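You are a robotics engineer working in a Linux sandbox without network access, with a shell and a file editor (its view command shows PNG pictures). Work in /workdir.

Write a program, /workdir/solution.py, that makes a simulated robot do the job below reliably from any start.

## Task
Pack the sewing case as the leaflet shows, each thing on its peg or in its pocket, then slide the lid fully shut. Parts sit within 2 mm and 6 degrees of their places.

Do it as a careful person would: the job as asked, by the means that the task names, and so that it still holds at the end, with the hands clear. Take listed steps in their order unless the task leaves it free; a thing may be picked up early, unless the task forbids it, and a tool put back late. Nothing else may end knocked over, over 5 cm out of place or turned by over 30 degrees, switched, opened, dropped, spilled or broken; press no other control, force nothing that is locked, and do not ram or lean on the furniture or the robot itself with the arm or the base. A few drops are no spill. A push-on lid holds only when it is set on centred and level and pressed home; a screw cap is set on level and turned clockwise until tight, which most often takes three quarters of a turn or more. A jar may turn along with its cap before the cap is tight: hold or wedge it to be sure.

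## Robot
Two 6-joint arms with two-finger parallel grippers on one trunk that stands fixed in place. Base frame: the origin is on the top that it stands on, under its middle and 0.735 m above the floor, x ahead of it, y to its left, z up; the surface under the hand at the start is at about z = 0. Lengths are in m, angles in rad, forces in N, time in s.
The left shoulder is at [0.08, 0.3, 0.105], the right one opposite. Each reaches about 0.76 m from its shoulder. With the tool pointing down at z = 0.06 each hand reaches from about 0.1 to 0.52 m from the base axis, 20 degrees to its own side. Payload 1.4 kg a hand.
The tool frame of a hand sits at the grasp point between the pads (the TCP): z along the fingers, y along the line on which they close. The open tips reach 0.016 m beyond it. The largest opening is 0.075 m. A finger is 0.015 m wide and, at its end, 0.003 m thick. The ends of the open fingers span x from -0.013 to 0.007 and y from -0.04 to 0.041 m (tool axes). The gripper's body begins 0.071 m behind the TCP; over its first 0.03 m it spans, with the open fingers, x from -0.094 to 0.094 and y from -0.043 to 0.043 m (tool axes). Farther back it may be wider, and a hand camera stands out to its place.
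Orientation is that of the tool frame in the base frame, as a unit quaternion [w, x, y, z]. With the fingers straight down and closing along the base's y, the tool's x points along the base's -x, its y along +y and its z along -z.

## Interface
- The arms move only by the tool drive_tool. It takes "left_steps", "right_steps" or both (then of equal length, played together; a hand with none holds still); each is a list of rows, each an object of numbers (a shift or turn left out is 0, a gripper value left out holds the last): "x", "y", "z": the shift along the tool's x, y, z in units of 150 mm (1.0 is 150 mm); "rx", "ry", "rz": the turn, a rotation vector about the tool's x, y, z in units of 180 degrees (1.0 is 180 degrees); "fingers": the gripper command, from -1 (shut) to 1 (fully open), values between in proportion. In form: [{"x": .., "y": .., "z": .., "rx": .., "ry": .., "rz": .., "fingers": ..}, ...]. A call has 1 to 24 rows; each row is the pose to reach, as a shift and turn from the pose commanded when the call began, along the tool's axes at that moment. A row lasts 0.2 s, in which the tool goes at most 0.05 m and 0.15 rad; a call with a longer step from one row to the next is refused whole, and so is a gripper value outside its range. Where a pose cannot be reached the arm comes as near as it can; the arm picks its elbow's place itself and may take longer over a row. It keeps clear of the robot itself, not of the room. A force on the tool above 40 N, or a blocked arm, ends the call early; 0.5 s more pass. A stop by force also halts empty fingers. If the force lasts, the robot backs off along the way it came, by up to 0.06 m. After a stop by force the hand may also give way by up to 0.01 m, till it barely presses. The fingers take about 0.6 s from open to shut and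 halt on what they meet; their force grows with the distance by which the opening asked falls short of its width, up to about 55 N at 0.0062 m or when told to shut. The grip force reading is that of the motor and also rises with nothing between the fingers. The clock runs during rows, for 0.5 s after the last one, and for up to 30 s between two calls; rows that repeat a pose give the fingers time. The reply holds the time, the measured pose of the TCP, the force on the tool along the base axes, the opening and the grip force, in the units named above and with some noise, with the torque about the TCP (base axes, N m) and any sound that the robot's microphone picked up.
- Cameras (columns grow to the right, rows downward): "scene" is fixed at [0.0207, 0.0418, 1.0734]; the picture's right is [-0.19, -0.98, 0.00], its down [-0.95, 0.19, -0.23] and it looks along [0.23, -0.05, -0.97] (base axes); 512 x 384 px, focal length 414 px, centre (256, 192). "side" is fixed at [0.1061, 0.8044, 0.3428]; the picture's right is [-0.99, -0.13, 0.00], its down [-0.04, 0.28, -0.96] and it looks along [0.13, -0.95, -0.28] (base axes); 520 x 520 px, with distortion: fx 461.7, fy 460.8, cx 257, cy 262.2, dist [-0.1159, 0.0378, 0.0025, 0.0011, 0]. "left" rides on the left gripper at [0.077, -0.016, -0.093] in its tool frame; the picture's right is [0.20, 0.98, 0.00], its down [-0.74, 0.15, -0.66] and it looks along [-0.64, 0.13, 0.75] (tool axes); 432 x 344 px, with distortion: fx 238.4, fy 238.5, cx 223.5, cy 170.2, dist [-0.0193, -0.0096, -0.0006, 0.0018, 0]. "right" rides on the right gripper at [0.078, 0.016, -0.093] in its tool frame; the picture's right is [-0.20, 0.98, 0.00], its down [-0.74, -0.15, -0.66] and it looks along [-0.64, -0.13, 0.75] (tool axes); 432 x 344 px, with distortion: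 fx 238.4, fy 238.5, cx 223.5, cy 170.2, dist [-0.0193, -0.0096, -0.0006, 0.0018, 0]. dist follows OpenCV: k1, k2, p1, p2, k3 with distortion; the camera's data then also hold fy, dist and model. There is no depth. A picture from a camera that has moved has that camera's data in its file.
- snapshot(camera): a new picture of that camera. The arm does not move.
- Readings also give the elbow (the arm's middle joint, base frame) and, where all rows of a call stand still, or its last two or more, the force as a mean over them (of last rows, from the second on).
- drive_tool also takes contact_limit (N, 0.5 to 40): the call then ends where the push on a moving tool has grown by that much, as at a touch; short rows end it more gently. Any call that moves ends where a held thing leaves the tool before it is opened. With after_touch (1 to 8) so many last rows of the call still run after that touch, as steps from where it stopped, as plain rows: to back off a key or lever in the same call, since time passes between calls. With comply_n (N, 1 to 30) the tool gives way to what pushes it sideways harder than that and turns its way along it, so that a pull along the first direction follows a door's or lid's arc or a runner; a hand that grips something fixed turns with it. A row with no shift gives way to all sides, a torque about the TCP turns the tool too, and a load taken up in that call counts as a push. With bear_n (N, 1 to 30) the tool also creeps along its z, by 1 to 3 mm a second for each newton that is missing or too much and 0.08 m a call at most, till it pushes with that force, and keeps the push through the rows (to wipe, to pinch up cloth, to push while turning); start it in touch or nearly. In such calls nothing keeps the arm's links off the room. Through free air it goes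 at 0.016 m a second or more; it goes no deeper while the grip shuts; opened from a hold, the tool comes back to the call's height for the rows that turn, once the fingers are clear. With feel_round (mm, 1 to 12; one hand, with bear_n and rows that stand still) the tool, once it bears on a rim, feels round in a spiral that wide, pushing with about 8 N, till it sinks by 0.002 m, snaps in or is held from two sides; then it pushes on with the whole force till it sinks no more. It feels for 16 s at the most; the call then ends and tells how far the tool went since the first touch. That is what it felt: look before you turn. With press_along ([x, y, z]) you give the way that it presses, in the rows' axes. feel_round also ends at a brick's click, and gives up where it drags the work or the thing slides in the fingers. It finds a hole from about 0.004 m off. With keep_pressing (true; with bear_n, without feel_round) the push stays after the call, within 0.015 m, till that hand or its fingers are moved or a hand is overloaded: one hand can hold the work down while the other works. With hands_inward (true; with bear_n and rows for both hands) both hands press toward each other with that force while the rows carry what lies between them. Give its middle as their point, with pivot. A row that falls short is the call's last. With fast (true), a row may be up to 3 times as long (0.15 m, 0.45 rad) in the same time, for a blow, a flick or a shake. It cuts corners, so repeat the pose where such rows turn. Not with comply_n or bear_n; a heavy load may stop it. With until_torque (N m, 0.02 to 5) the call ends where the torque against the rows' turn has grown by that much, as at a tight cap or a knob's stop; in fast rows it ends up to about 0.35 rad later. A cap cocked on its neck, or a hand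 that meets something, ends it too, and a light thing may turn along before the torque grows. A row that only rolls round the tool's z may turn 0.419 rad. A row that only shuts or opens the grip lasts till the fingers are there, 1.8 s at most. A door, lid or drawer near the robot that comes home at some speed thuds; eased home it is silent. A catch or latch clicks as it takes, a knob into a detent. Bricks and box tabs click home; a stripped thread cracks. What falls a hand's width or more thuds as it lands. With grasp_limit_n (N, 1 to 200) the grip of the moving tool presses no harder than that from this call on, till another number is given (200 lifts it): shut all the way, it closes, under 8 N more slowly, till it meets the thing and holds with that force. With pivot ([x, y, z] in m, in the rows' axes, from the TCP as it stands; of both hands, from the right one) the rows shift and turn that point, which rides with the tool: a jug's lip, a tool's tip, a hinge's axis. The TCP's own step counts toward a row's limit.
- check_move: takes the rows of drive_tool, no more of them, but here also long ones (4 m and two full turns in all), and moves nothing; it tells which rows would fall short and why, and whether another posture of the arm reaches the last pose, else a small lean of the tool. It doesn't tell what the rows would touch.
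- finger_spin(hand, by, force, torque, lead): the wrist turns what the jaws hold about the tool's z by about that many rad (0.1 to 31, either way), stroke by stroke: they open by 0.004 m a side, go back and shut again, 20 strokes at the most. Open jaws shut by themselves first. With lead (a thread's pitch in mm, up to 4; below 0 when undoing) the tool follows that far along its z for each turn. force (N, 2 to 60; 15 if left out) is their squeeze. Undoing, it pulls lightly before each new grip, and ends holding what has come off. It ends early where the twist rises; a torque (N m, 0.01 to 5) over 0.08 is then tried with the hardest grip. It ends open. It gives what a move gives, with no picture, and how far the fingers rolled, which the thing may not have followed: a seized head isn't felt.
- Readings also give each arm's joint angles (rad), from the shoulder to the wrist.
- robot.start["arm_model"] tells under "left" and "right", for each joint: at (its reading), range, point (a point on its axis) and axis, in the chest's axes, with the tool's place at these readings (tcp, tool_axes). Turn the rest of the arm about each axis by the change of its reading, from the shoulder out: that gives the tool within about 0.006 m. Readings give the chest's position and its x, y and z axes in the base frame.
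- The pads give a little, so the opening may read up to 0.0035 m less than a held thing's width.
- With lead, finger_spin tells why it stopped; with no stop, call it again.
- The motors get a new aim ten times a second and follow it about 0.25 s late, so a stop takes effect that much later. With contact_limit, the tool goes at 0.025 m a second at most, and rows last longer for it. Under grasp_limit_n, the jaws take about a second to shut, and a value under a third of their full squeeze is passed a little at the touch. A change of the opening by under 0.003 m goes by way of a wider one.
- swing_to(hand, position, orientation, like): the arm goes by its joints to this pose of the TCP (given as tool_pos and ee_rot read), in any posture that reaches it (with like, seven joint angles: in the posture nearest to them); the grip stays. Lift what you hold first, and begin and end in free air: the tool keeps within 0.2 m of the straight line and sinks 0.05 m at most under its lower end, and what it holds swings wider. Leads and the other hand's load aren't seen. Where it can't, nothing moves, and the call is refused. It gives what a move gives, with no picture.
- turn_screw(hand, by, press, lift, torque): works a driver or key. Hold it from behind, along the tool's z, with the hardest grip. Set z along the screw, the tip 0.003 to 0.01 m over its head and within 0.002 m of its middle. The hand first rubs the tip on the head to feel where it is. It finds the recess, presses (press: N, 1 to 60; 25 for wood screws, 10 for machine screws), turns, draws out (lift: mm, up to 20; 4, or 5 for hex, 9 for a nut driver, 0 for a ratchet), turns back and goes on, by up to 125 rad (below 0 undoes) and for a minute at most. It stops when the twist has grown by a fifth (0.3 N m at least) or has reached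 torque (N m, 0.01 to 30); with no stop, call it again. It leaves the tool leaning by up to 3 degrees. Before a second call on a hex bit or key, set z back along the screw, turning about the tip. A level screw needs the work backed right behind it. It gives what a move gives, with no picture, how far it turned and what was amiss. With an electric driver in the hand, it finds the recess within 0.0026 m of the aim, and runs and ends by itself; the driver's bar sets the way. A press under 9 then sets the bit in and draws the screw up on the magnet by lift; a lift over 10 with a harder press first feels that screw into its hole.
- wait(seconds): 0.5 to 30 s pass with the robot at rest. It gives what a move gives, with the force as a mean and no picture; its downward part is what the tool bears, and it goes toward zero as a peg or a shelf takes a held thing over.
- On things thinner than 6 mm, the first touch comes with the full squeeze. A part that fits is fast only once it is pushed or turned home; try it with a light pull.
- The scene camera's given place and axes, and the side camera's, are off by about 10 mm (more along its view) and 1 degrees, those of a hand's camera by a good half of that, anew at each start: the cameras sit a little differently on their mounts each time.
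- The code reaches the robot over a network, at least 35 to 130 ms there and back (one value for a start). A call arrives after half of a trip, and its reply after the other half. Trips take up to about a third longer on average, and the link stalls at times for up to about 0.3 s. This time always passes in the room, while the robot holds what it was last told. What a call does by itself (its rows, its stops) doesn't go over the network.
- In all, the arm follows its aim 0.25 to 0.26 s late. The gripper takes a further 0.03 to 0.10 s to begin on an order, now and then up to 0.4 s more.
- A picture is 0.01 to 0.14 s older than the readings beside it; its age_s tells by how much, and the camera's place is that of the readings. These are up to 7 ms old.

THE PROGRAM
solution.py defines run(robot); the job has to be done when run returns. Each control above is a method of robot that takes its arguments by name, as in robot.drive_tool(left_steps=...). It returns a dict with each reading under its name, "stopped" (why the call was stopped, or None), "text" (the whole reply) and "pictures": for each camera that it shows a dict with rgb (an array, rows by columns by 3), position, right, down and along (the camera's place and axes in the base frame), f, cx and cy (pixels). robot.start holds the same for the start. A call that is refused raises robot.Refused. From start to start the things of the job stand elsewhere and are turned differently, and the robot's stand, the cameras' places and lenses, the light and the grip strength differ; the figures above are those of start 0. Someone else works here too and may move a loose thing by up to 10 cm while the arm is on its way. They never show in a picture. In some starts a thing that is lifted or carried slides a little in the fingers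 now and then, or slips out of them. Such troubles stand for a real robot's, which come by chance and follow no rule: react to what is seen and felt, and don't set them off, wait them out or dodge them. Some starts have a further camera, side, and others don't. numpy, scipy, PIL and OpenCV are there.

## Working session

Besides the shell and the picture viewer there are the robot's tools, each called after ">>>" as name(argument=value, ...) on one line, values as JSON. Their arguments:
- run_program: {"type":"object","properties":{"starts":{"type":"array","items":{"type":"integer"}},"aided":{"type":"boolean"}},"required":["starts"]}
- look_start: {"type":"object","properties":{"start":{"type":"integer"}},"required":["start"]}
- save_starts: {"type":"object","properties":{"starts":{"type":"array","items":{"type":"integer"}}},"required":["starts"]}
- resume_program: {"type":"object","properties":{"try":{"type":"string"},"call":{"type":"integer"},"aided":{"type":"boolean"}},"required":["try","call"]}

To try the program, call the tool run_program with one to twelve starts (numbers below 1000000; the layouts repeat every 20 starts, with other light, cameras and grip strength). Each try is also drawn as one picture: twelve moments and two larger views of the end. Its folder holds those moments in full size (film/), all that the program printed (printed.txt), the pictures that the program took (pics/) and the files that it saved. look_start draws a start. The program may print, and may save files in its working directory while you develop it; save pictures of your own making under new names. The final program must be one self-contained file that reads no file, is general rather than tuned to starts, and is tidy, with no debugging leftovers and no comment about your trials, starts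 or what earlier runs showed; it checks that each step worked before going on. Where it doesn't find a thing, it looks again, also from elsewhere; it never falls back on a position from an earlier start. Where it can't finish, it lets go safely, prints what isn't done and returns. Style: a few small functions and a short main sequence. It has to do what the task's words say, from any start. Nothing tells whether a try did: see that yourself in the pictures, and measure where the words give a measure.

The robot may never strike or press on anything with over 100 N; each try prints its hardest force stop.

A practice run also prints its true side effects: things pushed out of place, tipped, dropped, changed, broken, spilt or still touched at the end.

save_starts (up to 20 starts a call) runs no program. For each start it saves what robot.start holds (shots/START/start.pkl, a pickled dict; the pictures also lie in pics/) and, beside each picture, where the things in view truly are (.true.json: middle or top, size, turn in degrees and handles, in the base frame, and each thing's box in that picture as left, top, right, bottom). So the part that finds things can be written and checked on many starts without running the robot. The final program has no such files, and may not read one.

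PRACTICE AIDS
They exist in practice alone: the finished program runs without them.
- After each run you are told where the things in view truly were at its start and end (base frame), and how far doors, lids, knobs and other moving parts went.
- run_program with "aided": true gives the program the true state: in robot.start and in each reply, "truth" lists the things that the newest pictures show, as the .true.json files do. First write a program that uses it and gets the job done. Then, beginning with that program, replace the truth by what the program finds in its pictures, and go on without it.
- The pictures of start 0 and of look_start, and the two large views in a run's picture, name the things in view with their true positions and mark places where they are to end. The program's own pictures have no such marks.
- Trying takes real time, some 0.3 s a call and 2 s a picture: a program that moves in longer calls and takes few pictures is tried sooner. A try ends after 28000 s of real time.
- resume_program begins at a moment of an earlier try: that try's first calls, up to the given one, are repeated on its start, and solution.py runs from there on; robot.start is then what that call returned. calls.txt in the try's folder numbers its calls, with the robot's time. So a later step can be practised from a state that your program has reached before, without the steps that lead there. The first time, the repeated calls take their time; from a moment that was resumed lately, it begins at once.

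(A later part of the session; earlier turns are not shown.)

```bash
cd /workdir && cat src/c_fit.py src/d_find.py
```

```text
# ---------------------------------------------------------------- fitting models to pictures

def colour_code(rgb):
    """Log brightness and two log colour ratios, which shade hardly changes."""
    r, g, b = np.moveaxis(np.log(np.maximum(rgb, 0) + 6.0), -1, 0)
    return np.stack([(r + g + b) / 3, r - g, b - g], -1)


def likeness(code, material):
    """How much colours look like a material, from 0 to 1."""
    pale, full, tolerance, brightness = MATERIALS[NAMES[material]]
    span, offset = np.subtract(full, pale), code[..., 1:] - pale
    offset = offset - np.clip(offset @ span / (span @ span), 0, 1)[..., None] * span
    shade = code[..., 0] - np.clip(code[..., 0], *brightness)
    return 1 / (1 + ((offset ** 2).sum(-1) / tolerance ** 2 + (shade / 0.25) ** 2) / 3) ** 2


def white_balance(picture):
    """Gains that make the bright, nearly grey parts of a picture grey."""
    code = colour_code(cv2.blur(np.asarray(picture["rgb"], np.float32), (3, 3))).reshape(-1, 3)
    grey = code[norm(code[:, 1:] - [0.05, -0.07], axis=1) < 0.2]
    _, red, blue = np.median(grey[grey[:, 0] >= np.median(grey[:, 0])], axis=0)
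    return np.exp([-red, 0, -blue])


def in_front(corners, near=0.012):
    """The corners of that part of a convex solid which lies in front of the camera."""
    front = corners[:, 2] > near
    if front.all() or len(corners) > 16:
        return corners[front]
    a, b = corners[front][:, None], corners[~front][None]
    cuts = a + (b - a) * (a[..., 2:] - near) / (a[..., 2:] - b[..., 2:])
    return np.vstack([corners[front], cuts.reshape(-1, 3)])


def materials_of(solids):
    return np.array([solid.material if solid else 0 for solid in solids.ravel()], int).reshape(solids.shape)


def consensus(slopes, drift, reach, offsets, strengths):
    """The change of pose, in units of its slack, that lays most model edges on edges of the picture."""
    steps = np.random.default_rng(0).normal(size=(1 + (reach > 5) * 4 * reach, 6))
    steps *= np.linspace(0, 1, len(steps))[:, None] * np.minimum(1, 0.6 * reach / (steps @ slopes.T).std(1))[:, None]
    slopes, offsets, strengths = np.float32(slopes), np.float32(offsets.T[:, None]), np.float32(strengths.T[:, None])
    squares = (slopes[:, :, None] * slopes[:, None]).reshape(-1, 36)
    for tolerance in np.float32(np.geomspace(min(reach / 3, 5), max(0.9, reach / 10), 7)):
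        misses = offsets - np.float32(steps) @ slopes.T
        votes = strengths / (1 + (misses / tolerance) ** 2) ** 2
        votes *= votes == votes.max(0)
        merit = votes.sum((0, 2)) - ((drift + steps) ** 2).sum(1)
        stiffness = (votes.sum(0) @ squares).reshape(-1, 6, 6) + np.eye(6)
        steps += np.linalg.solve(stiffness, ((votes * misses).sum(0) @ slopes - drift - steps)[..., None])[..., 0]
    return max(0, merit.max() / len(slopes)), steps[merit.argmax()]


class View:
    """A picture freed of lens distortion and colour cast.  A body is a pair (solids, pose)."""

    def __init__(self, picture, gains, pose=None, blockers=()):
        self.focal = np.array([picture["f"], picture.get("fy", picture["f"])])
        self.centre = np.array([picture["cx"], picture["cy"]]) - 0.5
        self.rgb = np.asarray(picture["rgb"], np.float32) * np.float32(gains)
        self.size = np.array(self.rgb.shape[1::-1])
        self.lens = np.diag([*self.focal, 1.0])
        self.lens[:2, 2] = self.centre
        if picture.get("dist") is not None:
            maps = cv2.initUndistortRectifyMap(self.lens, np.asarray(picture["dist"], float), None, self.lens,
                                               self.rgb.shape[1::-1], cv2.CV_32FC1)
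            self.rgb = cv2.remap(self.rgb, *maps, cv2.INTER_CUBIC, borderMode=cv2.BORDER_REPLICATE)
        if pose is None:
            axes = np.array([picture["right"], picture["down"], picture["along"]]).T
            pose = frame(picture["position"], rot(rotvec(axes)))
        self.pose, self.back, self.blockers = pose, inv(pose), list(blockers)
        self.code, self.maps = colour_code(cv2.GaussianBlur(self.rgb, (0, 0), 0.6)), {}

    def flatten(self, local):
        return local[..., :2] / np.maximum(local[..., 2:], MM) * self.focal + self.centre

    def project(self, points):
        return self.flatten(apply(self.back, points))

    def rays(self, pixels):
        return np.concatenate([(pixels - self.centre) / self.focal, np.ones_like(pixels[..., :1])], -1)

    def shows(self, pixels, border=3):
        return ((pixels >= border) & (pixels <= self.size - 1 - border)).all(-1)

    def sample(self, pixels, material=None):
        """The colours at an array of pixels, or their likeness to a material."""
        if material and material not in self.maps:
            self.maps[material] = likeness(self.code, material).astype(np.float32)
        return cv2.remap(self.maps.get(material, self.rgb), pixels.astype(np.float32), None,
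                         cv2.INTER_LINEAR, borderMode=cv2.BORDER_REPLICATE)

    def cast(self, bodies, pixels):
        """The solid that each pixel should show (or None), and its depth."""
        rays = self.rays(pixels).astype(np.float32)
        depth, seen = np.full(len(rays), np.inf), np.full(len(rays), None)
        for solids, pose in [*bodies, *self.blockers]:
            local = self.back @ pose
            back = inv(local).astype(np.float32)
            for solid in solids:
                corners = self.flatten(in_front(apply(local, solid.corners)))
                low, high = corners.min(0, initial=np.inf), corners.max(0, initial=-np.inf)
                near = np.flatnonzero(((pixels >= low) & (pixels <= high)).all(1))
                if len(near):
                    slope = rays[near] @ (solid.planes[:, :3] @ back[:3, :3]).T + np.float32(1e-12)
                    cross = -(solid.planes @ back[:, 3]) / slope
                    enter = np.where(slope < 0, cross, 0).max(1)
                    hit = (enter < np.where(slope > 0, cross, np.inf).min(1)) & (enter < depth[near])
                    depth[near[hit]], seen[near[hit]] = enter[hit], solid
        return seen, depth

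    def match(self, solids, pose, shifts, others=()):
        """Shift a body to where its colours suit the picture best; returns a score and the pose."""
        corners = in_front(apply(self.back @ pose, np.vstack([solid.corners for solid in solids])))
        box = np.clip(self.flatten(corners), 0, self.size - 1)
        if len(box) < 3 or np.ptp(box, axis=0).min() < 2:
            return 0.0, pose
        margin = 0.2 * np.ptp(box, axis=0).min() + 1
        pixels = lattice(*np.linspace(box.min(0) - margin, box.max(0) + margin, 30).T).reshape(-1, 2)
        pixels = pixels[self.shows(pixels, 0)]
        seen, depth = self.cast([(solids, pose), *others], pixels)
        own, around = np.array([solid in solids and solid.traced for solid in seen]), np.isinf(depth)
        if own.sum() < 20:
            return 0.0, pose
        depth[around] = depth[own][cdist(pixels[around], pixels[own]).argmin(1)]
        points = np.float32(self.rays(pixels) * depth[:, None]) + np.float32(shifts @ self.pose[:3, :3])[:, None]
        moved = cv2.perspectiveTransform(points, np.c_[self.lens, np.zeros(3)])
        labels = materials_of(seen) * own
        scores, weights = [], []
        for material, count in zip(*np.unique(labels[own], return_counts=True)):
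            like = self.sample(moved, material)
            outside = like @ around / max(around.sum(), count)
            scores.append(like @ (labels == material) / count - 0.7 * outside)
            weights.append(count ** 0.3 * (1.05 - outside.mean()))
        scores = np.average(scores, axis=0, weights=weights)
        return scores.max(), frame(shifts[scores.argmax()]) @ pose

    def outline(self, solid, pose, spacing):
        """Points along a solid's silhouette, with the outward normals in the picture."""
        corners = in_front(apply(self.back @ pose, solid.corners))
        if len(corners) < 3:
            return np.zeros((0, 3)), np.zeros((0, 2))
        order = cv2.convexHull(self.flatten(corners).astype(np.float32), returnPoints=False)[:, 0]
        ring = corners[np.r_[order, order[0]]]
        steps = np.diff(self.flatten(ring), axis=0)
        run = np.r_[0, np.cumsum(norm(steps, axis=1))]
        marks = np.arange(spacing / 2, run[-1], spacing)
        side = np.searchsorted(run, marks) - 1
        share = ((marks - run[side]) / np.diff(run)[side])[:, None]
        a, b = (1 - share) / ring[side, 2:], share / ring[side + 1, 2:]
        points = (a * ring[side] + b * ring[side + 1]) / (a + b)
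        keep = self.shows(self.flatten(points))
        return apply(self.pose, points[keep]), unit(steps[side[keep]][:, ::-1] * [1, -1])

    def edges(self, solids, pose, others=(), spacing=2.5):
        """A body's visible edges: points in its frame, normals, materials within and beyond."""
        traced = [solid for solid in solids if solid.traced]
        lines = [self.outline(solid, pose, spacing) for solid in traced]
        owner = np.repeat(np.array(traced), [len(points) for points, _ in lines])
        points, normals = (np.concatenate(column) for column in zip(*lines))
        probes = self.project(points) + np.array([-1.6, -0.3, 0.5, 1.6])[:, None, None] * normals
        seen = self.cast([(solids, pose), *others], probes.reshape(-1, 2))[0].reshape(4, -1)
        deep, within, beyond, far = materials_of(seen)
        keep = (within != beyond) | np.array([solid.creased for solid in owner], bool)
        keep &= (seen[1] == owner) & (deep == within) & (beyond == far)
        beyond = beyond * np.array([solid in solids for solid in seen[2]], bool)
        return apply(inv(pose), points[keep]), normals[keep], within[keep], beyond[keep]

    def steps_across(self, pixels, normals, within, beyond, reach):
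        """The three likeliest edges on a line across each expected one: offsets and strengths."""
        line = pixels[:, None] + np.arange(-reach - 2, reach + 3)[:, None] * normals[:, None]
        along = (normals[:, ::-1] * [1, -1])[:, None]
        rgb = sum(self.sample(line + k * along) for k in range(-2, 3)) / 5
        change = rgb[:, 3:-1] - rgb[:, 1:-3]
        slope = norm(change - 0.5 * change.mean(-1, keepdims=True), axis=-1)
        strength = np.tanh(slope / ((rgb[:, 4:] + rgb[:, :-4]).mean(-1) / 2 + 15) / 0.08) ** 2
        code = colour_code(rgb)
        for material in set(within) | set(beyond) - {0}:
            rows = within == material
            like = likeness(code[rows], material)
            strength[rows] *= (0.5 + 0.5 * like[:, :-4]) * (1 - 0.5 * like[:, 4:])
            rows = beyond == material
            strength[rows] *= 0.6 + 0.4 * likeness(code[rows, 4:], material)
        left, mid, right = slope[:, :-2], slope[:, 1:-1], slope[:, 2:]
        strength = strength[:, 1:-1] * ((mid >= left) & (mid > right))
        offsets = np.clip((right - left) / (2 * (2 * mid - left - right) + 1e-6), -0.5, 0.5)
        best = np.argsort(-strength, axis=1)[:, :3]
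        return np.take_along_axis(offsets, best, 1) + best - (reach - 1), np.take_along_axis(strength, best, 1)

    def fit(self, solids, guess, slack, others=(), axes=np.eye(3)):
        """Draw a body onto the picture's edges; returns a score and the pose.

        The slack tells how far off the guess may be, in mm along and degrees about the axes."""
        pose, score = guess, 0.0
        spring = np.kron(np.eye(2), axes.T) / (np.repeat([MM, DEG], 3) * slack)[:, None]
        for reach in (26, 16, 8, 5, 3) if slack[0] >= 10 else (12, 8, 5, 3):
            points, normals, within, beyond = self.edges(solids, pose, others)
            if len(points) < 12:
                return 0.0, guess
            local = apply(self.back @ pose, points)
            pull = normals * self.focal / local[:, 2:]
            pull = np.c_[pull, -(pull * local[:, :2]).sum(1) / local[:, 2]] @ self.back[:3, :3]
            slopes = np.c_[pull, np.cross(points @ pose[:3, :3].T, pull)] @ inv(spring)
            drift = spring @ np.r_[pose[:3, 3] - guess[:3, 3], rotvec(pose @ inv(guess))]
            score, step = consensus(slopes, drift, reach,
                                    *self.steps_across(self.flatten(local), normals, within, beyond, reach))
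            step = inv(spring) @ step
            pose = frame(pose[:3, 3] + step[:3], rot(step[3:]) @ pose[:3, :3])
        return score, pose


# ---------------------------------------------------------------- finding things

CELL = 2 * MM
TABLE = lattice(np.arange(0.04, 0.62, CELL), np.arange(-0.56, 0.56, CELL), [0.0])[:, :, 0]
MAT_TOP = 6 * MM
# Scores: beyond doubt, enough anywhere, enough where expected, and enough where expected and mostly hidden.
SURE, FOUND, TRACKED, GLIMPSED = 0.52, 0.43, 0.40, 0.30


def square(radius, count, axes=(X, Y)):
    steps = np.linspace(-radius, radius, count)
    return lattice(steps, steps).reshape(-1, 2) @ np.array(axes)


def from_above(view, material, height):
    """A material's likeness over the table's cells at some height."""
    pixels = view.project(TABLE + Z * height)
    return view.sample(pixels, NAMES.index(material)) * view.shows(pixels, 0)


def patches(view, mark, height, region, count):
    """The places in a region of the table that look most like a thing's mark."""
    material, _, width = mark
    plan, size = from_above(view, material, height), int(width * MM / CELL) | 1
    contrast = (cv2.blur(plan, (size, size)) - 0.8 * cv2.blur(plan, (2 * size + 7,) * 2)) * region
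    for _ in range(count):
        cell = np.unravel_index(contrast.argmax(), contrast.shape)
        if contrast[cell] < 0.04:
            return
        yield TABLE[cell] + Z * height
        cv2.circle(contrast, (int(cell[1]), int(cell[0])), size + 10, 0, -1)


def resting(thing, up, angle, floor):
    """A thing's pose over the origin with one of its axes up."""
    return frame(Z * (floor + thing.half @ up), rot(Z * angle * DEG) @ rot(between(up, Z)))


def is_toppled(thing, pose):
    return len(thing.rests) > 1 and tilt(pose) > 50 * DEG


def candidates(view, thing, region, others=(), floor=4 * MM, mark=None):
    """Poses at which a thing's colours suit the picture, with their scores, the best first."""
    mark = mark or thing.mark
    shifts, found = square(max(8, 0.4 * mark[2]) * MM, 9), []
    for place in patches(view, mark, floor + thing.half[2] + mark[1][2] * MM, region, 3):
        for up, angles in thing.rests:
            for angle in angles:
                pose = resting(thing, up, angle, floor)
                pose[:2, 3] = (place - apply(pose, mm(*mark[1])))[:2]
                found.append(view.match(thing.solids, pose, shifts, others))
    return sorted(found, key=first, reverse=True)


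def measure(view, thing, guess, shifts, slack, others=(), axes=np.eye(3)):
    """A thing's exact pose near a guess, with a score from its edges and its colours."""
    pose = view.match(thing.solids, guess, shifts, others)[1]
    sharpness, pose = view.fit(thing.solids, pose, slack, others, axes)
    colour = max(0, view.match(thing.solids, pose, square(0, 1), others)[0])
    return np.sqrt(sharpness * colour) * thing.faintness, pose


def refine(view, thing, guess, radius, others=()):
    """Measure a thing that rests on the table or in the case."""
    if thing in PARTS:
        return measure(view, thing, guess, square(radius, 13), (8, 8, 2.5, 7, 7, 20), others)
    return max([measure(view, thing, guess, shifts, (10, 10, 5, 3, 3, 5), others)
                for shifts in (square(0, 1), square(radius, 11))], key=first)


def squared(thing, hold):
    """A pose in the tool frame as the closing pads leave it: centred between them and square to them."""
    across = hold[1, :3] * [1, 1, 0] if thing.is_round and abs(hold[1, 2]) < 0.8 else np.round(hold[1, :3] * 0.7)
    return frame(hold[:3, 3] * [1, 0, 1], rot(between(hold[:3, :3] @ across, Y)) @ hold[:3, :3])


def refine_held(view, thing, tool, hold, others):
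    """Measure a thing in the fingers, where it may have slid or swung; gives its pose in the tool frame."""
    found = []
    for swing in np.array([0, 12, -12, 25, -25, 45, -45]) * DEG:
        guess = tool @ frame(PINCH, rot(Y * swing)) @ frame(-PINCH) @ squared(thing, hold)
        shifts = square((12 if swing else 3) * MM, 13, tool[:3, [0, 2]].T)
        found.append(measure(view, thing, guess, shifts, (4, 0.7, 4, 1.5, 5, 10 if thing is LID else 1.5),
                             others, tool[:3, :3]))
        if found[0][0] > SURE:
            break
    score, pose = max(found, key=first)
    return score, inv(tool) @ pose


def visible_share(view, thing, pose, others):
    points = lattice(*np.linspace(thing.corners.min(0), thing.corners.max(0), 7)[1:-1].T).reshape(-1, 3)
    pixels = view.project(apply(pose, points))
    seen, depth = view.cast([(thing.solids, pose), *others], pixels)
    own = np.array([solid in thing.solids for solid in seen]) | (depth > apply(view.back @ pose, points)[:, 2])
    return np.mean(own & view.shows(pixels))


def search(view, thing, region, others=(), floor=4 * MM):
    """The best pose for a thing anywhere in a region of the table, with its score; toppled ones count less."""
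    least = 0.8 if thing in PARTS else 0.4
    poses = [pose for score, pose in candidates(view, thing, region, others, floor)
             if score > 0.15 and visible_share(view, thing, pose, others) > least - 0.1]
    poses = [pose for pose in poses if tilt(pose) < DEG][:3] + [pose for pose in poses if tilt(pose) > DEG][:4]
    found = [refine(view, thing, pose, 0.06 * thing.size[0] * MM, others) for pose in poses]
    found = [(score * (0.85 if is_toppled(thing, pose) else 1), pose) for score, pose in found
             if visible_share(view, thing, pose, others) > least]
    return max(found, key=first, default=(0.0, None))


def search_grooves(view, case, others):
    """The best pose for a lid that lies in the case's grooves or leans on their open end, with its score."""
    shut = case @ frame(mm(*LID.seat))
    lying = view.match(LID.solids, shut @ frame(X * 0.09), np.outer(np.linspace(-0.09, 0.1, 39), case[:3, 0]), others)[1]
    found = [measure(view, LID, guess, square(0, 1), (10, 1, 1, 0.5, 1, 0.5), others, case[:3, :3])
             for guess in (shut, lying)]
    return max(*found, refine(view, LID, shut @ frame(mm(215, 0, -23), rot(Y * 12 * DEG)), 20 * MM, others), key=first)


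def mat_bounds(view):
    """The near right and far left corners of the cutting mat."""
    green = from_above(view, "mat", MAT_TOP) > 0.6
    rows, columns = np.flatnonzero(green.sum(1) > 40), np.flatnonzero(green.sum(0) > 15)
    if not len(rows) or not len(columns):
        raise Trouble("the mat is not in sight")
    return TABLE[rows[0], columns[0], :2], TABLE[rows[-1], columns[-1], :2]


def camera_mount(picture, gains, tool, opening):
    """Where a hand's camera truly sits in the tool frame, told from the fingers in its picture."""
    view, fingers, slack = View(picture, gains), gripper(opening), (8, 8, 8, 0.3, 0.3, 0.3)
    fits = [view.fit(fingers, frame(shift) @ tool, slack) for shift in square(10 * MM, 5, view.back[:2, :3])]
    pose = max(fits, key=first)[1]
    return inv(view.fit(fingers, frame(pose[:3, 3], tool[:3, :3]), slack)[1]) @ view.pose
```

```bash
cd /workdir && cat src/e_arm.py src/f_plan.py src/g_bench.py
```

```text
# ---------------------------------------------------------------- the arms

JOINTS = [0, 1, 3, 4, 5, 6]
NIMBLE = [1, 3, 4]                                  # shoulder and wrist: they make the finest steps
DEAD_BAND = np.array([5, 14, 9, 9, 8, 8]) * 0.001   # how far friction lets each joint lag, in rad
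DOWN = np.diag([-1.0, 1.0, -1.0])
FULL_OPENING = 0.075
TRAVEL_HEIGHT = 0.112


def pointing(yaw, lean=0.0):
    """Tool axes with the fingers down, the camera facing yaw, and the tips leaning that way."""
    return rot(Z * yaw) @ rot(-Y * lean) @ DOWN


def spaced(corners):
    """Poses a row's length apart on straight lines through the corners, and a rest at the end."""
    steps = inv(corners[:-1]) @ np.array(corners[1:])
    lengths = np.maximum(norm(steps[:, :3, 3], axis=1) / 0.04, norm(rotvec(steps), axis=1) / 0.13) + 1e-9
    run = np.r_[0, lengths.cumsum()]
    marks = np.interp(np.linspace(0, run[-1], int(run[-1]) + 2)[1:-1], run, range(len(run)))
    return [blend(corners[int(mark)], corners[int(mark) + 1], mark % 1) for mark in marks] + [corners[-1]] * 2


class Chain:
    """An arm's kinematics: a turret, three joints in one plane, a sideways joint and a roll."""

    def __init__(self, model, chest):
        self.rest, self.limits = np.array(model["at"])[JOINTS], np.array(model["range"])[JOINTS].T
        self.points, self.axes = np.array(model["point"])[JOINTS] + chest, unit(np.array(model["axis"])[JOINTS])
        self.tool = frame(np.add(model["tcp"], chest), rot(rotvec(np.array(model["tool_axes"]).T)))
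        wrist = self.points[4] + self.axes[4] * (self.axes[4] @ (self.points[5] - self.points[4]))
        self.wrist, self.base = apply(inv(self.tool), wrist), self.points[0] * [1, 1, 0]
        self.links = norm(np.diff([*self.points[1:4], wrist], axis=0), axis=1)
        self.signs = np.sign((self.axes * [Z, Y, Y, Y, self.tool[:3, 0], self.tool[:3, 2]]).sum(1))
        self.zero = self.rest - self.signs * self.posture(self.tool)
        self.error = np.zeros(6)    # how far each joint truly is from its reading

    def bearing(self, position):
        return heading(position - self.base)

    def forward(self, angles):
        """The tool's pose, and how its place changes with each joint."""
        pose, points, axes = np.eye(4), [], []
        for point, axis, angle in zip(self.points, self.axes, angles + self.error - self.rest):
            points.append(apply(pose, point))
            axes.append(pose[:3, :3] @ axis)
            swing = rot(axis * angle)
            pose = pose @ frame(point - swing @ point, swing)
        pose = pose @ self.tool
        return pose, np.cross(axes, pose[:3, 3] - points).T

    def within_limits(self, angles, margin):
        return self.forward(np.clip(angles, self.limits[0] + margin, self.limits[1] - margin))[0]

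    def posture(self, poses):
        x, y, z = np.moveaxis(poses[..., :3, :3], -1, 0)
        wrist = poses[..., :3, :3] @ self.wrist + poses[..., :3, 3] - self.base
        out = unit(wrist * [1, 1, 0])
        side, (upper, fore, last) = np.cross(Z, out), self.links
        pitch = np.arctan2(-z[..., 2], (z * out).sum(-1))
        far = (wrist * out).sum(-1) - norm((self.points[1] - self.base)[:2]) - last * np.cos(pitch)
        high = wrist[..., 2] - self.points[1, 2] + last * np.sin(pitch)
        elbow = np.arccos(np.clip((far ** 2 + high ** 2 - upper ** 2 - fore ** 2) / (2 * upper * fore), -1, 1))
        shoulder = np.arctan2(-high, far) - np.arctan2(fore * np.sin(elbow), upper + fore * np.cos(elbow))
        return np.stack([heading(out), shoulder, elbow, pitch - shoulder - elbow, -np.arcsin((z * side).sum(-1)),
                         np.arctan2((x * side).sum(-1), (y * side).sum(-1))], -1)

    def angles(self, poses):
        return self.zero + self.signs * self.posture(poses) - self.error

    def true(self, reading):
        return self.forward(self.angles(reading) + self.error)[0]

    def reading(self, pose):
        return self.forward(self.angles(pose) - self.error)[0]

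    def margin(self, poses):
        """The least distance of a joint from its end at these poses; below 0 they are out of reach."""
        angles = self.angles(poses)
        return np.minimum(angles - self.limits[0] - [0, 0, 0.3, 0, 0, 0], self.limits[1] - angles).min(-1)

    def eased(self, pose):
        """The pose with the tool leaning outward just enough for the arm to reach it."""
        across = rot(Z * self.bearing(pose[:3, 3])) @ -Y
        trials = np.array([frame(pose[:3, 3], rot(across * lean * DEG) @ pose[:3, :3]) for lean in range(0, 80, 2)])
        trials = trials[self.margin(trials) > 0.025]
        if not len(trials):
            raise Trouble("a pose is out of reach")
        return trials[0]


class Arm:
    """One arm with its gripper and camera."""

    def __init__(self, robot, name):
        self.robot, self.name, self.reply = robot, name, robot.start
        self.chain = Chain(robot.start["arm_model"][name], robot.start["chest position"])
        self.gains = white_balance(robot.start["pictures"][name])
        self.mount = camera_mount(robot.start["pictures"][name], self.gains, self.pose, self.opening)
        self.load = self.hold = self.source = None  # the thing held, its pose in the tool frame, and where it lay
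        self.resync()

    @property
    def reading(self):
        axes = Rotation.from_quat(np.roll(self.reply[self.name + "_ee_rot"], -1)).as_matrix()
        return frame(self.reply[self.name + "_tool_pos"], axes)

    @property
    def pose(self):
        return self.chain.true(self.reading)

    @property
    def aim(self):
        return self.chain.true(self.order)

    @property
    def opening(self):
        return self.reply[self.name + "_grip_width"]

    def look(self):
        picture = self.robot.snapshot(camera=self.name)["pictures"][self.name]
        return View(picture, self.gains, self.pose @ self.mount, [(gripper(self.opening), self.pose)])

    def resync(self):
        """Order a known pose, since rows count from the ordered one."""
        self.order = self.chain.reading(self.chain.within_limits(self.chain.angles(self.pose), 0.03))
        try:
            self.reply = self.robot.swing_to(
                hand=self.name, position=self.order[:3, 3].tolist(),
                orientation=np.roll(Rotation.from_matrix(self.order[:3, :3]).as_quat(), 1).tolist())
        except self.robot.Refused:
            self.order = self.reading

    def rows(self, poses, opening=None):
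        steps = inv(self.order) @ np.array([self.chain.reading(pose) for pose in poses])
        values = np.c_[steps[:, :3, 3] / 0.15, rotvec(steps) / np.pi]
        if opening is not None:
            values = np.c_[values, np.full(len(steps), min(1, 2 * opening / FULL_OPENING - 1))]
        keys = ("x", "y", "z", "rx", "ry", "rz", "fingers")
        return {self.name + "_steps": [dict(zip(keys, row)) for row in values.round(7).tolist()]}

    def can_travel(self, goal):
        try:
            return "fall short" not in self.robot.check_move(**self.rows(sum(self.route(goal), [])[1:]))["text"]
        except (self.robot.Refused, Trouble):
            return False

    def play(self, poses, opening=None, **options):
        """Drive through the poses, one a row."""
        for begin in range(0, len(poses), 24):
            batch = poses[begin:begin + 24]
            self.reply = self.robot.drive_tool(**self.rows(batch, opening), **options)
            self.order = self.chain.reading(batch[-1])
            reason = self.reply["stopped"] or "out of reach" in self.reply["text"] and "out of reach"
            if reason:
                self.resync()
                raise Trouble(f"the {self.name} arm stopped: {reason}")

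    def follow(self, corners, opening=None):
        """Drive along straight lines through the corners, each of which takes at least a row."""
        poses = [pose for pair in zip([self.aim] + corners, corners) for pose in spaced(pair)[:-1]]
        self.play(poses + poses[-1:], opening)

    def route(self, goal):
        """Three lists of corners: up, over everything on the table, and down to the goal."""
        chain, legs = self.chain, []
        for end in (self.aim, goal):
            rise, out = max(0, TRAVEL_HEIGHT - end[2, 3]), (end[:3, 3] - chain.base) * [1, 1, 0]
            shifts = [Z * rise * share for share in (0, 0.33, 0.67, 1)]
            shifts.append(Z * rise + unit(out) * max(0, 0.18 - norm(out)))
            legs.append([chain.eased(frame(shift) @ end) for shift in shifts])
        tops = np.array([leg[-1] for leg in legs])
        across = [chain.forward(angles)[0] for angles in np.linspace(*chain.angles(tops), 12)]
        across = [chain.eased(raised(pose, z - pose[2, 3])) for pose, z in zip(across, np.linspace(*tops[:, 2, 3], 12))]
        return [[self.aim] + legs[0][1:4], legs[0][3:] + across[1:-1] + legs[1][:2:-1], legs[1][3::-1]]

    def travel(self, goal, opening=None):
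        self.play([pose for leg in self.route(goal) for pose in spaced(leg)], opening)

    def glide(self, goal, speed=0.05):
        """Go straight from where the tool is, leading each joint by the lag of its friction."""
        begin = self.pose
        count = int(norm(goal[:3, 3] - begin[:3, 3]) / (0.2 * speed)) + 2
        angles = self.chain.angles(np.array([blend(begin, goal, share) for share in np.linspace(0, 1, count)]))
        lead = 0.8 * DEAD_BAND * np.tanh(np.diff(angles, axis=0) * count / 0.004)
        self.follow([self.chain.within_limits(row, 0.004) for row in angles[1:] + lead])

    def settle(self, goal, tolerance):
        """Bring the tool to a pose near by, ending with small steps of the nimble joints."""
        lead = 0.8 * DEAD_BAND
        for attempt in range(9):
            miss, twist = goal[:3, 3] - self.pose[:3, 3], norm(rotvec(inv(goal) @ self.pose))
            if attempt < 2 and (norm(miss) > 3.5 * MM or twist > DEG):
                self.glide(goal)
            elif norm(miss * [1, 1, 0.4]) > tolerance:
                angles, change = self.chain.angles(self.pose), np.zeros(6)
                change[NIMBLE] = np.linalg.solve(self.chain.forward(angles)[1][:, NIMBLE], miss).clip(-0.02, 0.02)
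                self.follow([self.chain.within_limits(angles + change + lead * np.tanh(change / 0.001), 0.004)])
                left = (angles + change - self.chain.angles(self.pose)) * np.tanh(change / 0.002)
                lead = np.clip(lead + 0.7 * left, 0.2 * DEAD_BAND, 2 * DEAD_BAND)
            else:
                return

    def grip(self, opening, force=200):
        self.play([self.aim] * 6, opening, grasp_limit_n=force)


# ---------------------------------------------------------------- choosing grips

PINCH = mm(0, 0, 9)     # the middle of the pads' ends in the tool frame
HOVER = 55 * MM
NARROW = 6 * MM         # how much wider than a thing the fingers open to let go
LEANS = np.array([0, 10, 20, 30, 38, -10, -20, -30, -38]) * DEG
ALL_ROUND = np.arange(0, 360, 15) * DEG
# The plain grip and those for tight spots: cost, spare opening in mm, sideways cant and twist in degrees.
STYLES = [(0, 16, 0, 0), (2, 8, 0, 0), (5, 9, 13, 0), (5, 9, -13, 0), (7, 12, 0, 90), (9, 9, 24, 0), (9, 9, -24, 0)]


def hand_spheres(opening):
    """Middles and radii of balls that outline the fingers, the gripper's body, camera and wrist."""
    sections = [[np.interp(-z, -FINGER[:, 0], column) for column in FINGER.T] for z in np.linspace(14.4, -50, 12)]
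    fingers = [(x, side * (opening / MM / 2 + y), z) for z, x0, x1, y0, y1 in sections
               for x, y in ((x0, y0), (x0, y1), (x1, y0), (x1, y1), ((x0 + x1) / 2, y1)) for side in (1, -1)]
    groups = [(fingers, 1), (lattice(np.linspace(-84, 0, 7), np.linspace(-36, 36, 6), [-76]), 10),
              (lattice([72, 86], np.linspace(-30, 30, 5), [-89]), 10), (lattice([96], [-26, 0, 26], [-108]), 14),
              (lattice([-44], [0], [-120, -160, -200]), 42)]
    return (np.vstack([np.reshape(points, (-1, 3)) for points, _ in groups]) * MM,
            np.concatenate([np.full(np.size(points) // 3, radius) for points, radius in groups]) * MM)


def boxes(thing, pose):
    """A thing as obstacles: (pose, half size, radius of the upright edges)."""
    if thing in PARTS:
        return [(pose, thing.half, thing.half[0] * thing.is_round)]
    spans = [(solid.corners.min(0), solid.corners.max(0)) for solid in thing.solids
             if NAMES[solid.material] in ("walnut", "pine", "lid")]
    return [(pose @ frame((low + high) / 2), (high - low) / 2, 0) for low, high in spans]


def distance(points, obstacles):
    """How far points are from the nearest obstacle."""
    least, flat = np.full(points.size // 3, 1.0), np.float32(points.reshape(-1, 3))
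    for pose, half, radius in obstacles:
        x, y, z = (np.abs(apply(np.float32(inv(pose)), flat)) - np.float32(half - [radius, radius, 0])).T
        side = np.hypot(x.clip(0), y.clip(0)) + np.maximum(x, y).clip(None, 0) - radius
        least = np.minimum(least, np.hypot(side.clip(0), z.clip(0)) + np.maximum(side, z).clip(None, 0))
    return least.reshape(points.shape[:-1])


def awkwardness(arm, poses, opening, obstacles, rise):
    """A cost for each tool pose, from which the tool must also rise; infinite if it cannot be had."""
    margin = np.minimum(arm.chain.margin(poses), arm.chain.margin(raised(poses, rise)))
    cost, usable = np.full(margin.shape, np.inf), margin > 0.02
    points, radii = hand_spheres(opening)
    points = points @ poses[usable][:, :3, :3].transpose(0, 2, 1) + poses[usable][:, None, :3, 3]
    gaps = np.minimum(distance(points, obstacles), points[..., 2] + 5 * MM) - radii
    gap = (gaps - 2 * MM * (radii > MM)).min(1, initial=1)
    roll = arm.chain.angles(poses[usable])[:, 5]
    cost[usable] = np.where(gap > -MM, 6 * np.exp(-gap / (3 * MM)), np.inf)
    cost[usable] += 3 * np.exp(-margin[usable] / 0.05) + 0.1 * roll ** 2
    return cost


def is_hidden(arm, poses, point, case):
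    """For each tool pose, whether a wall of the case stands between the hand's camera and a point."""
    eyes = (poses @ arm.mount)[:, :3, 3]
    sight = point + unit(eyes - point)[:, None] * np.arange(0.03, 0.12, 0.005)[:, None]
    return distance(sight, boxes(CASE, case)).min(1) < 5 * MM


def grips(thing, pose, cant=0, twist=0):
    """Ways to take a thing where it lies: tool poses in its frame, a row for each lean."""
    up, pinch = pose[2, :3], mm(*thing.pinch)
    if is_toppled(thing, pose):
        up = unit(up * [1, 1, 0]) if thing.is_round else np.round(up * 0.7)
        stance, yaws = np.array([Z, np.cross(up, Z), up]).T, (0, np.pi)
        pinch = Z * max(0, 12 * MM - norm(thing.half * up))
    else:
        stance, yaws = np.eye(3), ALL_ROUND if thing.is_round else (0, np.pi)
    canted = frame(mm(0, 0, 5), rot(X * cant * DEG)) @ frame(mm(0, 0, 2 * bool(cant) - 5) - PINCH)
    return np.array([[frame(axes=stance) @ frame(pinch, pointing(yaw + twist * DEG, lean)) @ canted
                      for yaw in yaws] for lean in LEANS])


def width_between_pads(thing, hold):
    return 2 * thing.half[np.abs(hold[1, :3]).argmax()]


def seats(thing, case):
    """All poses in which a thing counts as in its place."""
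    yaws = ALL_ROUND if thing.is_round and thing is not LID else (0, np.pi)
    return np.array([case @ frame(mm(*thing.seat), rot(Z * yaw)) for yaw in yaws])


def placings(part, case, hold):
    """Tool poses that put a held part into its place, or as deep as the fingertips allow."""
    poses = seats(part, case) @ inv(hold)
    tips = (poses @ [[-0.006, 0.007], [0, 0], [0.015, 0.015], [1, 1]])[:, 2].min(1)
    poses[:, 2, 3] += (apply(case, mm(*part.seat[:2], 13.8))[2] - tips).clip(0)
    return poses


# ---------------------------------------------------------------- keeping track of the table

Option = namedtuple("Option", "cost arm tool opening", defaults=[FULL_OPENING])


def footprint(thing, pose):
    """The table's cells that a thing covers."""
    low, high = thing.corners.min(0), thing.corners.max(0)
    local = apply(inv(pose), TABLE + Z * apply(pose, (low + high) / 2)[2])
    return ((local > low) & (local < high)).all(-1)


def viewpoints(point, extra):
    """Tool poses whose camera sees a point below the fingertips, and a cost for each."""
    poses, costs = [], []
    for depth, lean, yaw in product(mm(85, 130, 180, 240) + extra, np.arange(-20, 51, 10) * DEG, ALL_ROUND[::2]):
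        pose = frame(point, pointing(yaw, lean)) @ frame([0.52 * depth - 0.03, 0, -depth])
        poses.append(raised(pose, max(0, 0.1 - pose[2, 3])))
        costs.append(20 * depth + 4 * lean ** 2)
    return np.array(poses), np.array(costs)


class Bench:
    """The two arms, and where things were last seen."""

    def __init__(self, robot):
        self.robot, self.poses = robot, {}
        self.arms = [Arm(robot, "left"), Arm(robot, "right")]
        self.busy = list(self.arms)
        self.gains, self.scene_error = white_balance(robot.start["pictures"]["scene"]), np.zeros(3)
        self.mat, self.packed, self.sightings, self.used_grips = None, [], [], []
        self.leads = {}     # doubtful sightings that deserve a closer look: score and place
        self.models = {thing: thing for thing in (CASE, LID, *PARTS)}
        self.lenience = dict.fromkeys(self.models, 1.0)     # grows for a thing that shows badly in this light

    def clear_for(self, user=None):
        """Fold away each arm but this one."""
        for arm in self.busy:
            if arm is not user:
                bearing = np.copysign(45 * DEG, arm.chain.base[1])
                arm.travel(frame(arm.chain.base + rot(Z * bearing) @ mm(150, 0, 118), pointing(bearing, 15 * DEG)))
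        self.busy = [user] if user else []

    def scene(self, picture):
        return View({**picture, "position": picture["position"] - self.scene_error}, self.gains)

    def overview(self):
        self.clear_for(None)
        return self.robot.snapshot(camera="scene")["pictures"]["scene"]

    def fixtures(self):
        """The camera's pole, the leaflet behind the mat, the wall beside it, and the arms' bases."""
        near, far = self.mat
        leaflet = frame([far[0] + 0.025, (near[1] + far[1]) / 2 - 0.02, 0], rot(Y * 25 * DEG)) @ frame(mm(50, 0, 0))
        found = [(np.eye(4), mm(50, 50, 400), 50 * MM), (leaflet, mm(50, 280, 300), 0),
                 (frame(Y * (near[1] - 0.35)), mm(900, 100, 900), 0)]
        return found + [(frame(arm.chain.base), mm(radius, radius, height), radius * MM)
                        for arm in self.arms for radius, height in ((76, 84), (35, 150))]

    def seat(self, part):
        return seats(part, self.poses[CASE])[0]

    def known(self):
        return {**self.poses, **{part: self.seat(part) for part in self.packed}}

    def obstacles(self, ignored=None):
        return self.fixtures() + [box for thing, pose in self.known().items() if thing is not ignored
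                                  for box in boxes(thing, pose)]

    def others(self, ignored):
        return [(self.models[thing].solids, pose) for thing, pose in self.poses.items() if thing is not ignored]

    def vacant(self, wanted):
        """The cells in front of the leaflet on which no other thing is known to lie."""
        cells = TABLE[..., 0] < self.mat[1][0] + 0.03
        for thing, pose in self.poses.items():
            if wanted not in (thing, CASE):
                cells &= ~footprint(thing, pose)
        return cells

    def shows_case(self, view):
        return visible_share(view, CASE, self.poses[CASE], self.others(CASE)) > 0.5

    def accept(self, view, thing, score, pose, least):
        """Note a measured pose if its score is good enough; returns whether it was."""
        if score * self.lenience[thing] < least:
            if score > self.leads.get(thing, [GLIMPSED])[0]:
                self.leads[thing] = score, pose[:3, 3]
            return False
        self.poses[thing] = pose
        self.leads.pop(thing, None)
        if thing is CASE and self.shows_case(view):
            arm = self.busy[0]
            self.sightings.append((arm.chain, arm.reading, inv(arm.pose) @ pose))
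        return True

    def glimpse(self, view):
        """Measure the case where little of it shows, keeping close to how it stood when last seen well."""
        chain, reading, seen = self.sightings[-1]
        guess = chain.true(reading) @ seen
        guess[:2, 3] = self.poses[CASE][:2, 3]
        score, pose = measure(view, self.models[CASE], guess, square(0, 1), (10, 10, 2, 0.5, 0.5, 1), self.others(CASE))
        if score > GLIMPSED:
            self.poses[CASE] = pose
        return score > GLIMPSED

    def case_with(self, thing):
        """The case's model with one more thing in its place."""
        solids = [Solid(NAMES[solid.material], solid.corners / MM + thing.seat) for solid in thing.solids]
        return replace(CASE, solids=self.models[CASE].solids + solids)

    def note_packed(self, part):
        self.models[CASE] = self.case_with(part)
        self.packed.append(part)
        del self.poses[part]

    def track(self, view, thing, least=TRACKED):
        """Measure a thing about where it was last seen."""
        model, others = self.models[thing], self.others(thing)
        if visible_share(view, model, self.poses[thing], []) < (0.5 if thing in PARTS else 0.15):
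            return False
        return self.accept(view, thing, *refine(view, model, self.poses[thing], 20 * MM, others), least)

    def spot(self, view, thing, least=FOUND):
        """Search the nearer part of a hand's picture for a thing: on the table, then in the case."""
        near = norm(TABLE - view.pose[:3, 3], axis=-1) < (0.33 if thing in PARTS else 0.45)
        others, case = self.others(thing), self.poses[CASE]
        found = [search(view, self.models[thing], near & self.vacant(thing), others)]
        if thing is LID:
            found.append(search_grooves(view, case, others))
        elif thing in PARTS and found[0][0] < SURE:
            found.append(search(view, thing, near & footprint(CASE, case), others, case[2, 3] + 14 * MM))
        return self.accept(view, thing, *max(found, key=first), least)

    def recognise(self, view, thing):
        """Measure a thing that should be in a picture, though it may have been moved."""
        if thing is CASE and self.sightings and not self.shows_case(view) and self.glimpse(view):
            return True
        return thing not in PARTS and self.track(view, thing, SURE) or self.spot(view, thing) or self.track(view, thing)

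    def cheapest(self, options):
        """The cheapest option that its arm can get to, with the other arm out of the way; else None."""
        for option in sorted(options, key=first)[:60]:
            self.clear_for(option.arm)
            if option.arm.can_travel(raised(option.tool, -4 * MM)):
                return option
        return None

    def look_at(self, point, extra=0.0, arms=None, across=(0, 0, 0)):
        """Take a hand's picture of a point on the table, if wished looking across some direction."""
        poses, costs = viewpoints(point, extra)
        options = []
        for arm in arms or self.arms:
            cost = costs + 6 * (poses[:, :3, 0] @ across) ** 2 + 5 * is_hidden(arm, poses, point, self.poses[CASE])
            cost += awkwardness(arm, poses, FULL_OPENING, self.fixtures(), 10 * MM) - 0.5 * (arm in self.busy)
            options += [Option(cost[k], arm, poses[k]) for k in np.flatnonzero(cost < np.inf)]
        best = self.cheapest(options)
        if not best:
            raise Trouble("no hand can look there")
        best.arm.travel(best.tool, best.opening)
        return best.arm.look()

    def hints(self, thing, picture):
        """Where a picture of the scene camera suggests that a thing is."""
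        mark, places = ("china", (0, 0, 6), 16) if thing.name == "thimble" else thing.mark, []
        for _, pose in candidates(self.scene(picture), thing, self.vacant(thing), mark=mark):
            if all(norm(pose[:3, 3] - place) > 0.06 for place in places):
                places.append(np.r_[pose[:2, 3], 20 * MM])
        return places[:2]

    def places_to_look(self, thing, picture):
        """Where the thing was, where the scene camera suggests, the case, and then all over the table."""
        for _ in range(3):
            if thing in self.poses:
                yield np.r_[self.poses[thing][:2, 3], 20 * MM]
            yield from self.hints(thing, picture or self.overview())
            yield raised(self.poses[CASE], 20 * MM)[:3, 3]
            for y, x in product((-400, 400, 200, 0, -200), (240, 420, 140)):
                if thing in self.leads:
                    yield self.leads[thing][1]
                    del self.leads[thing]
                yield mm(x, y, 15)
            picture, self.lenience[thing] = None, 1.15 * self.lenience[thing]

    def locate(self, thing, picture=None, arms=None):
        """Find a thing with the hand cameras; parts not yet found are noted on the way."""
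        for point in self.places_to_look(thing, picture):
            try:
                view = self.look_at(point, 0.02 if thing in PARTS else 0.07, arms)
            except Trouble:
                continue
            if self.recognise(view, CASE) and thing is CASE:
                return
            for other in PARTS[::-1]:
                if other is not thing and other not in self.known():
                    self.spot(view, other, SURE)
            if thing is not CASE and self.spot(view, thing):
                return
        raise Lost(f"the {thing.name} is nowhere to be seen")

    def calibrate(self):
        """Learn the joints' errors from the case, which stands level and mostly stays put between looks."""
        chains, readings, seen = map(np.array, zip(*self.sightings))
        cases = np.array([chain.true(reading) for chain, reading in zip(chains, readings)]) @ seen
        stayed = (apart(cases[1:], cases[:-1]) < 25 * MM) & (norm(np.diff(cases[:, :2, 0], axis=0), axis=1) < 8 * DEG)

        def misfit(errors):
            self.arms[0].chain.error, self.arms[1].chain.error = errors.reshape(2, 6) * DEG
            tools = np.array([chain.true(reading) for chain, reading in zip(chains, readings)])
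            cases = tools @ seen
            moves = np.diff(cases, axis=0)[stayed]
            terms = [errors / 2.5, (tools - readings)[:, :3, 3] / (5 * MM * len(tools) ** 0.5),
                     cases[:, :2, 2] / (0.5 * DEG), (cases[:, 2, 3] - MAT_TOP) / (3 * MM),
                     moves[:, :2, 0] / (0.7 * DEG), moves[:, :2, 3] / (4 * MM)]
            return np.concatenate(terms, axis=None)

        known = np.concatenate([arm.chain.error for arm in self.arms]) / DEG
        misfit(least_squares(misfit, known, loss="soft_l1", f_scale=2, ftol=1e-3).x)
        self.poses[CASE] = chains[-1].true(readings[-1]) @ seen[-1]

    def survey(self):
        """Find the mat and the case from above, then everything with the hands."""
        picture = self.overview()
        self.mat = mat_bounds(self.scene(picture))
        score, rough = search(self.scene(picture), CASE, self.vacant(CASE))
        self.poses[CASE] = rough if score else frame([*np.mean(self.mat, axis=0), MAT_TOP])
        for arm in self.arms:
            self.locate(CASE, picture, [arm])
        self.calibrate()
        if score and apart(rough, self.poses[CASE]) < 0.07:
            self.scene_error = (rough - self.poses[CASE])[:3, 3] * [1, 1, 0]
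            self.mat = mat_bounds(self.scene(picture))
        places = {thing: self.hints(thing, picture) + [np.zeros(3)] for thing in (LID, *PARTS)}
        for thing in sorted(places, key=lambda thing: places[thing][0][1] + (thing.name == "thimble")):
            if thing not in self.poses:
                self.locate(thing, picture)
```

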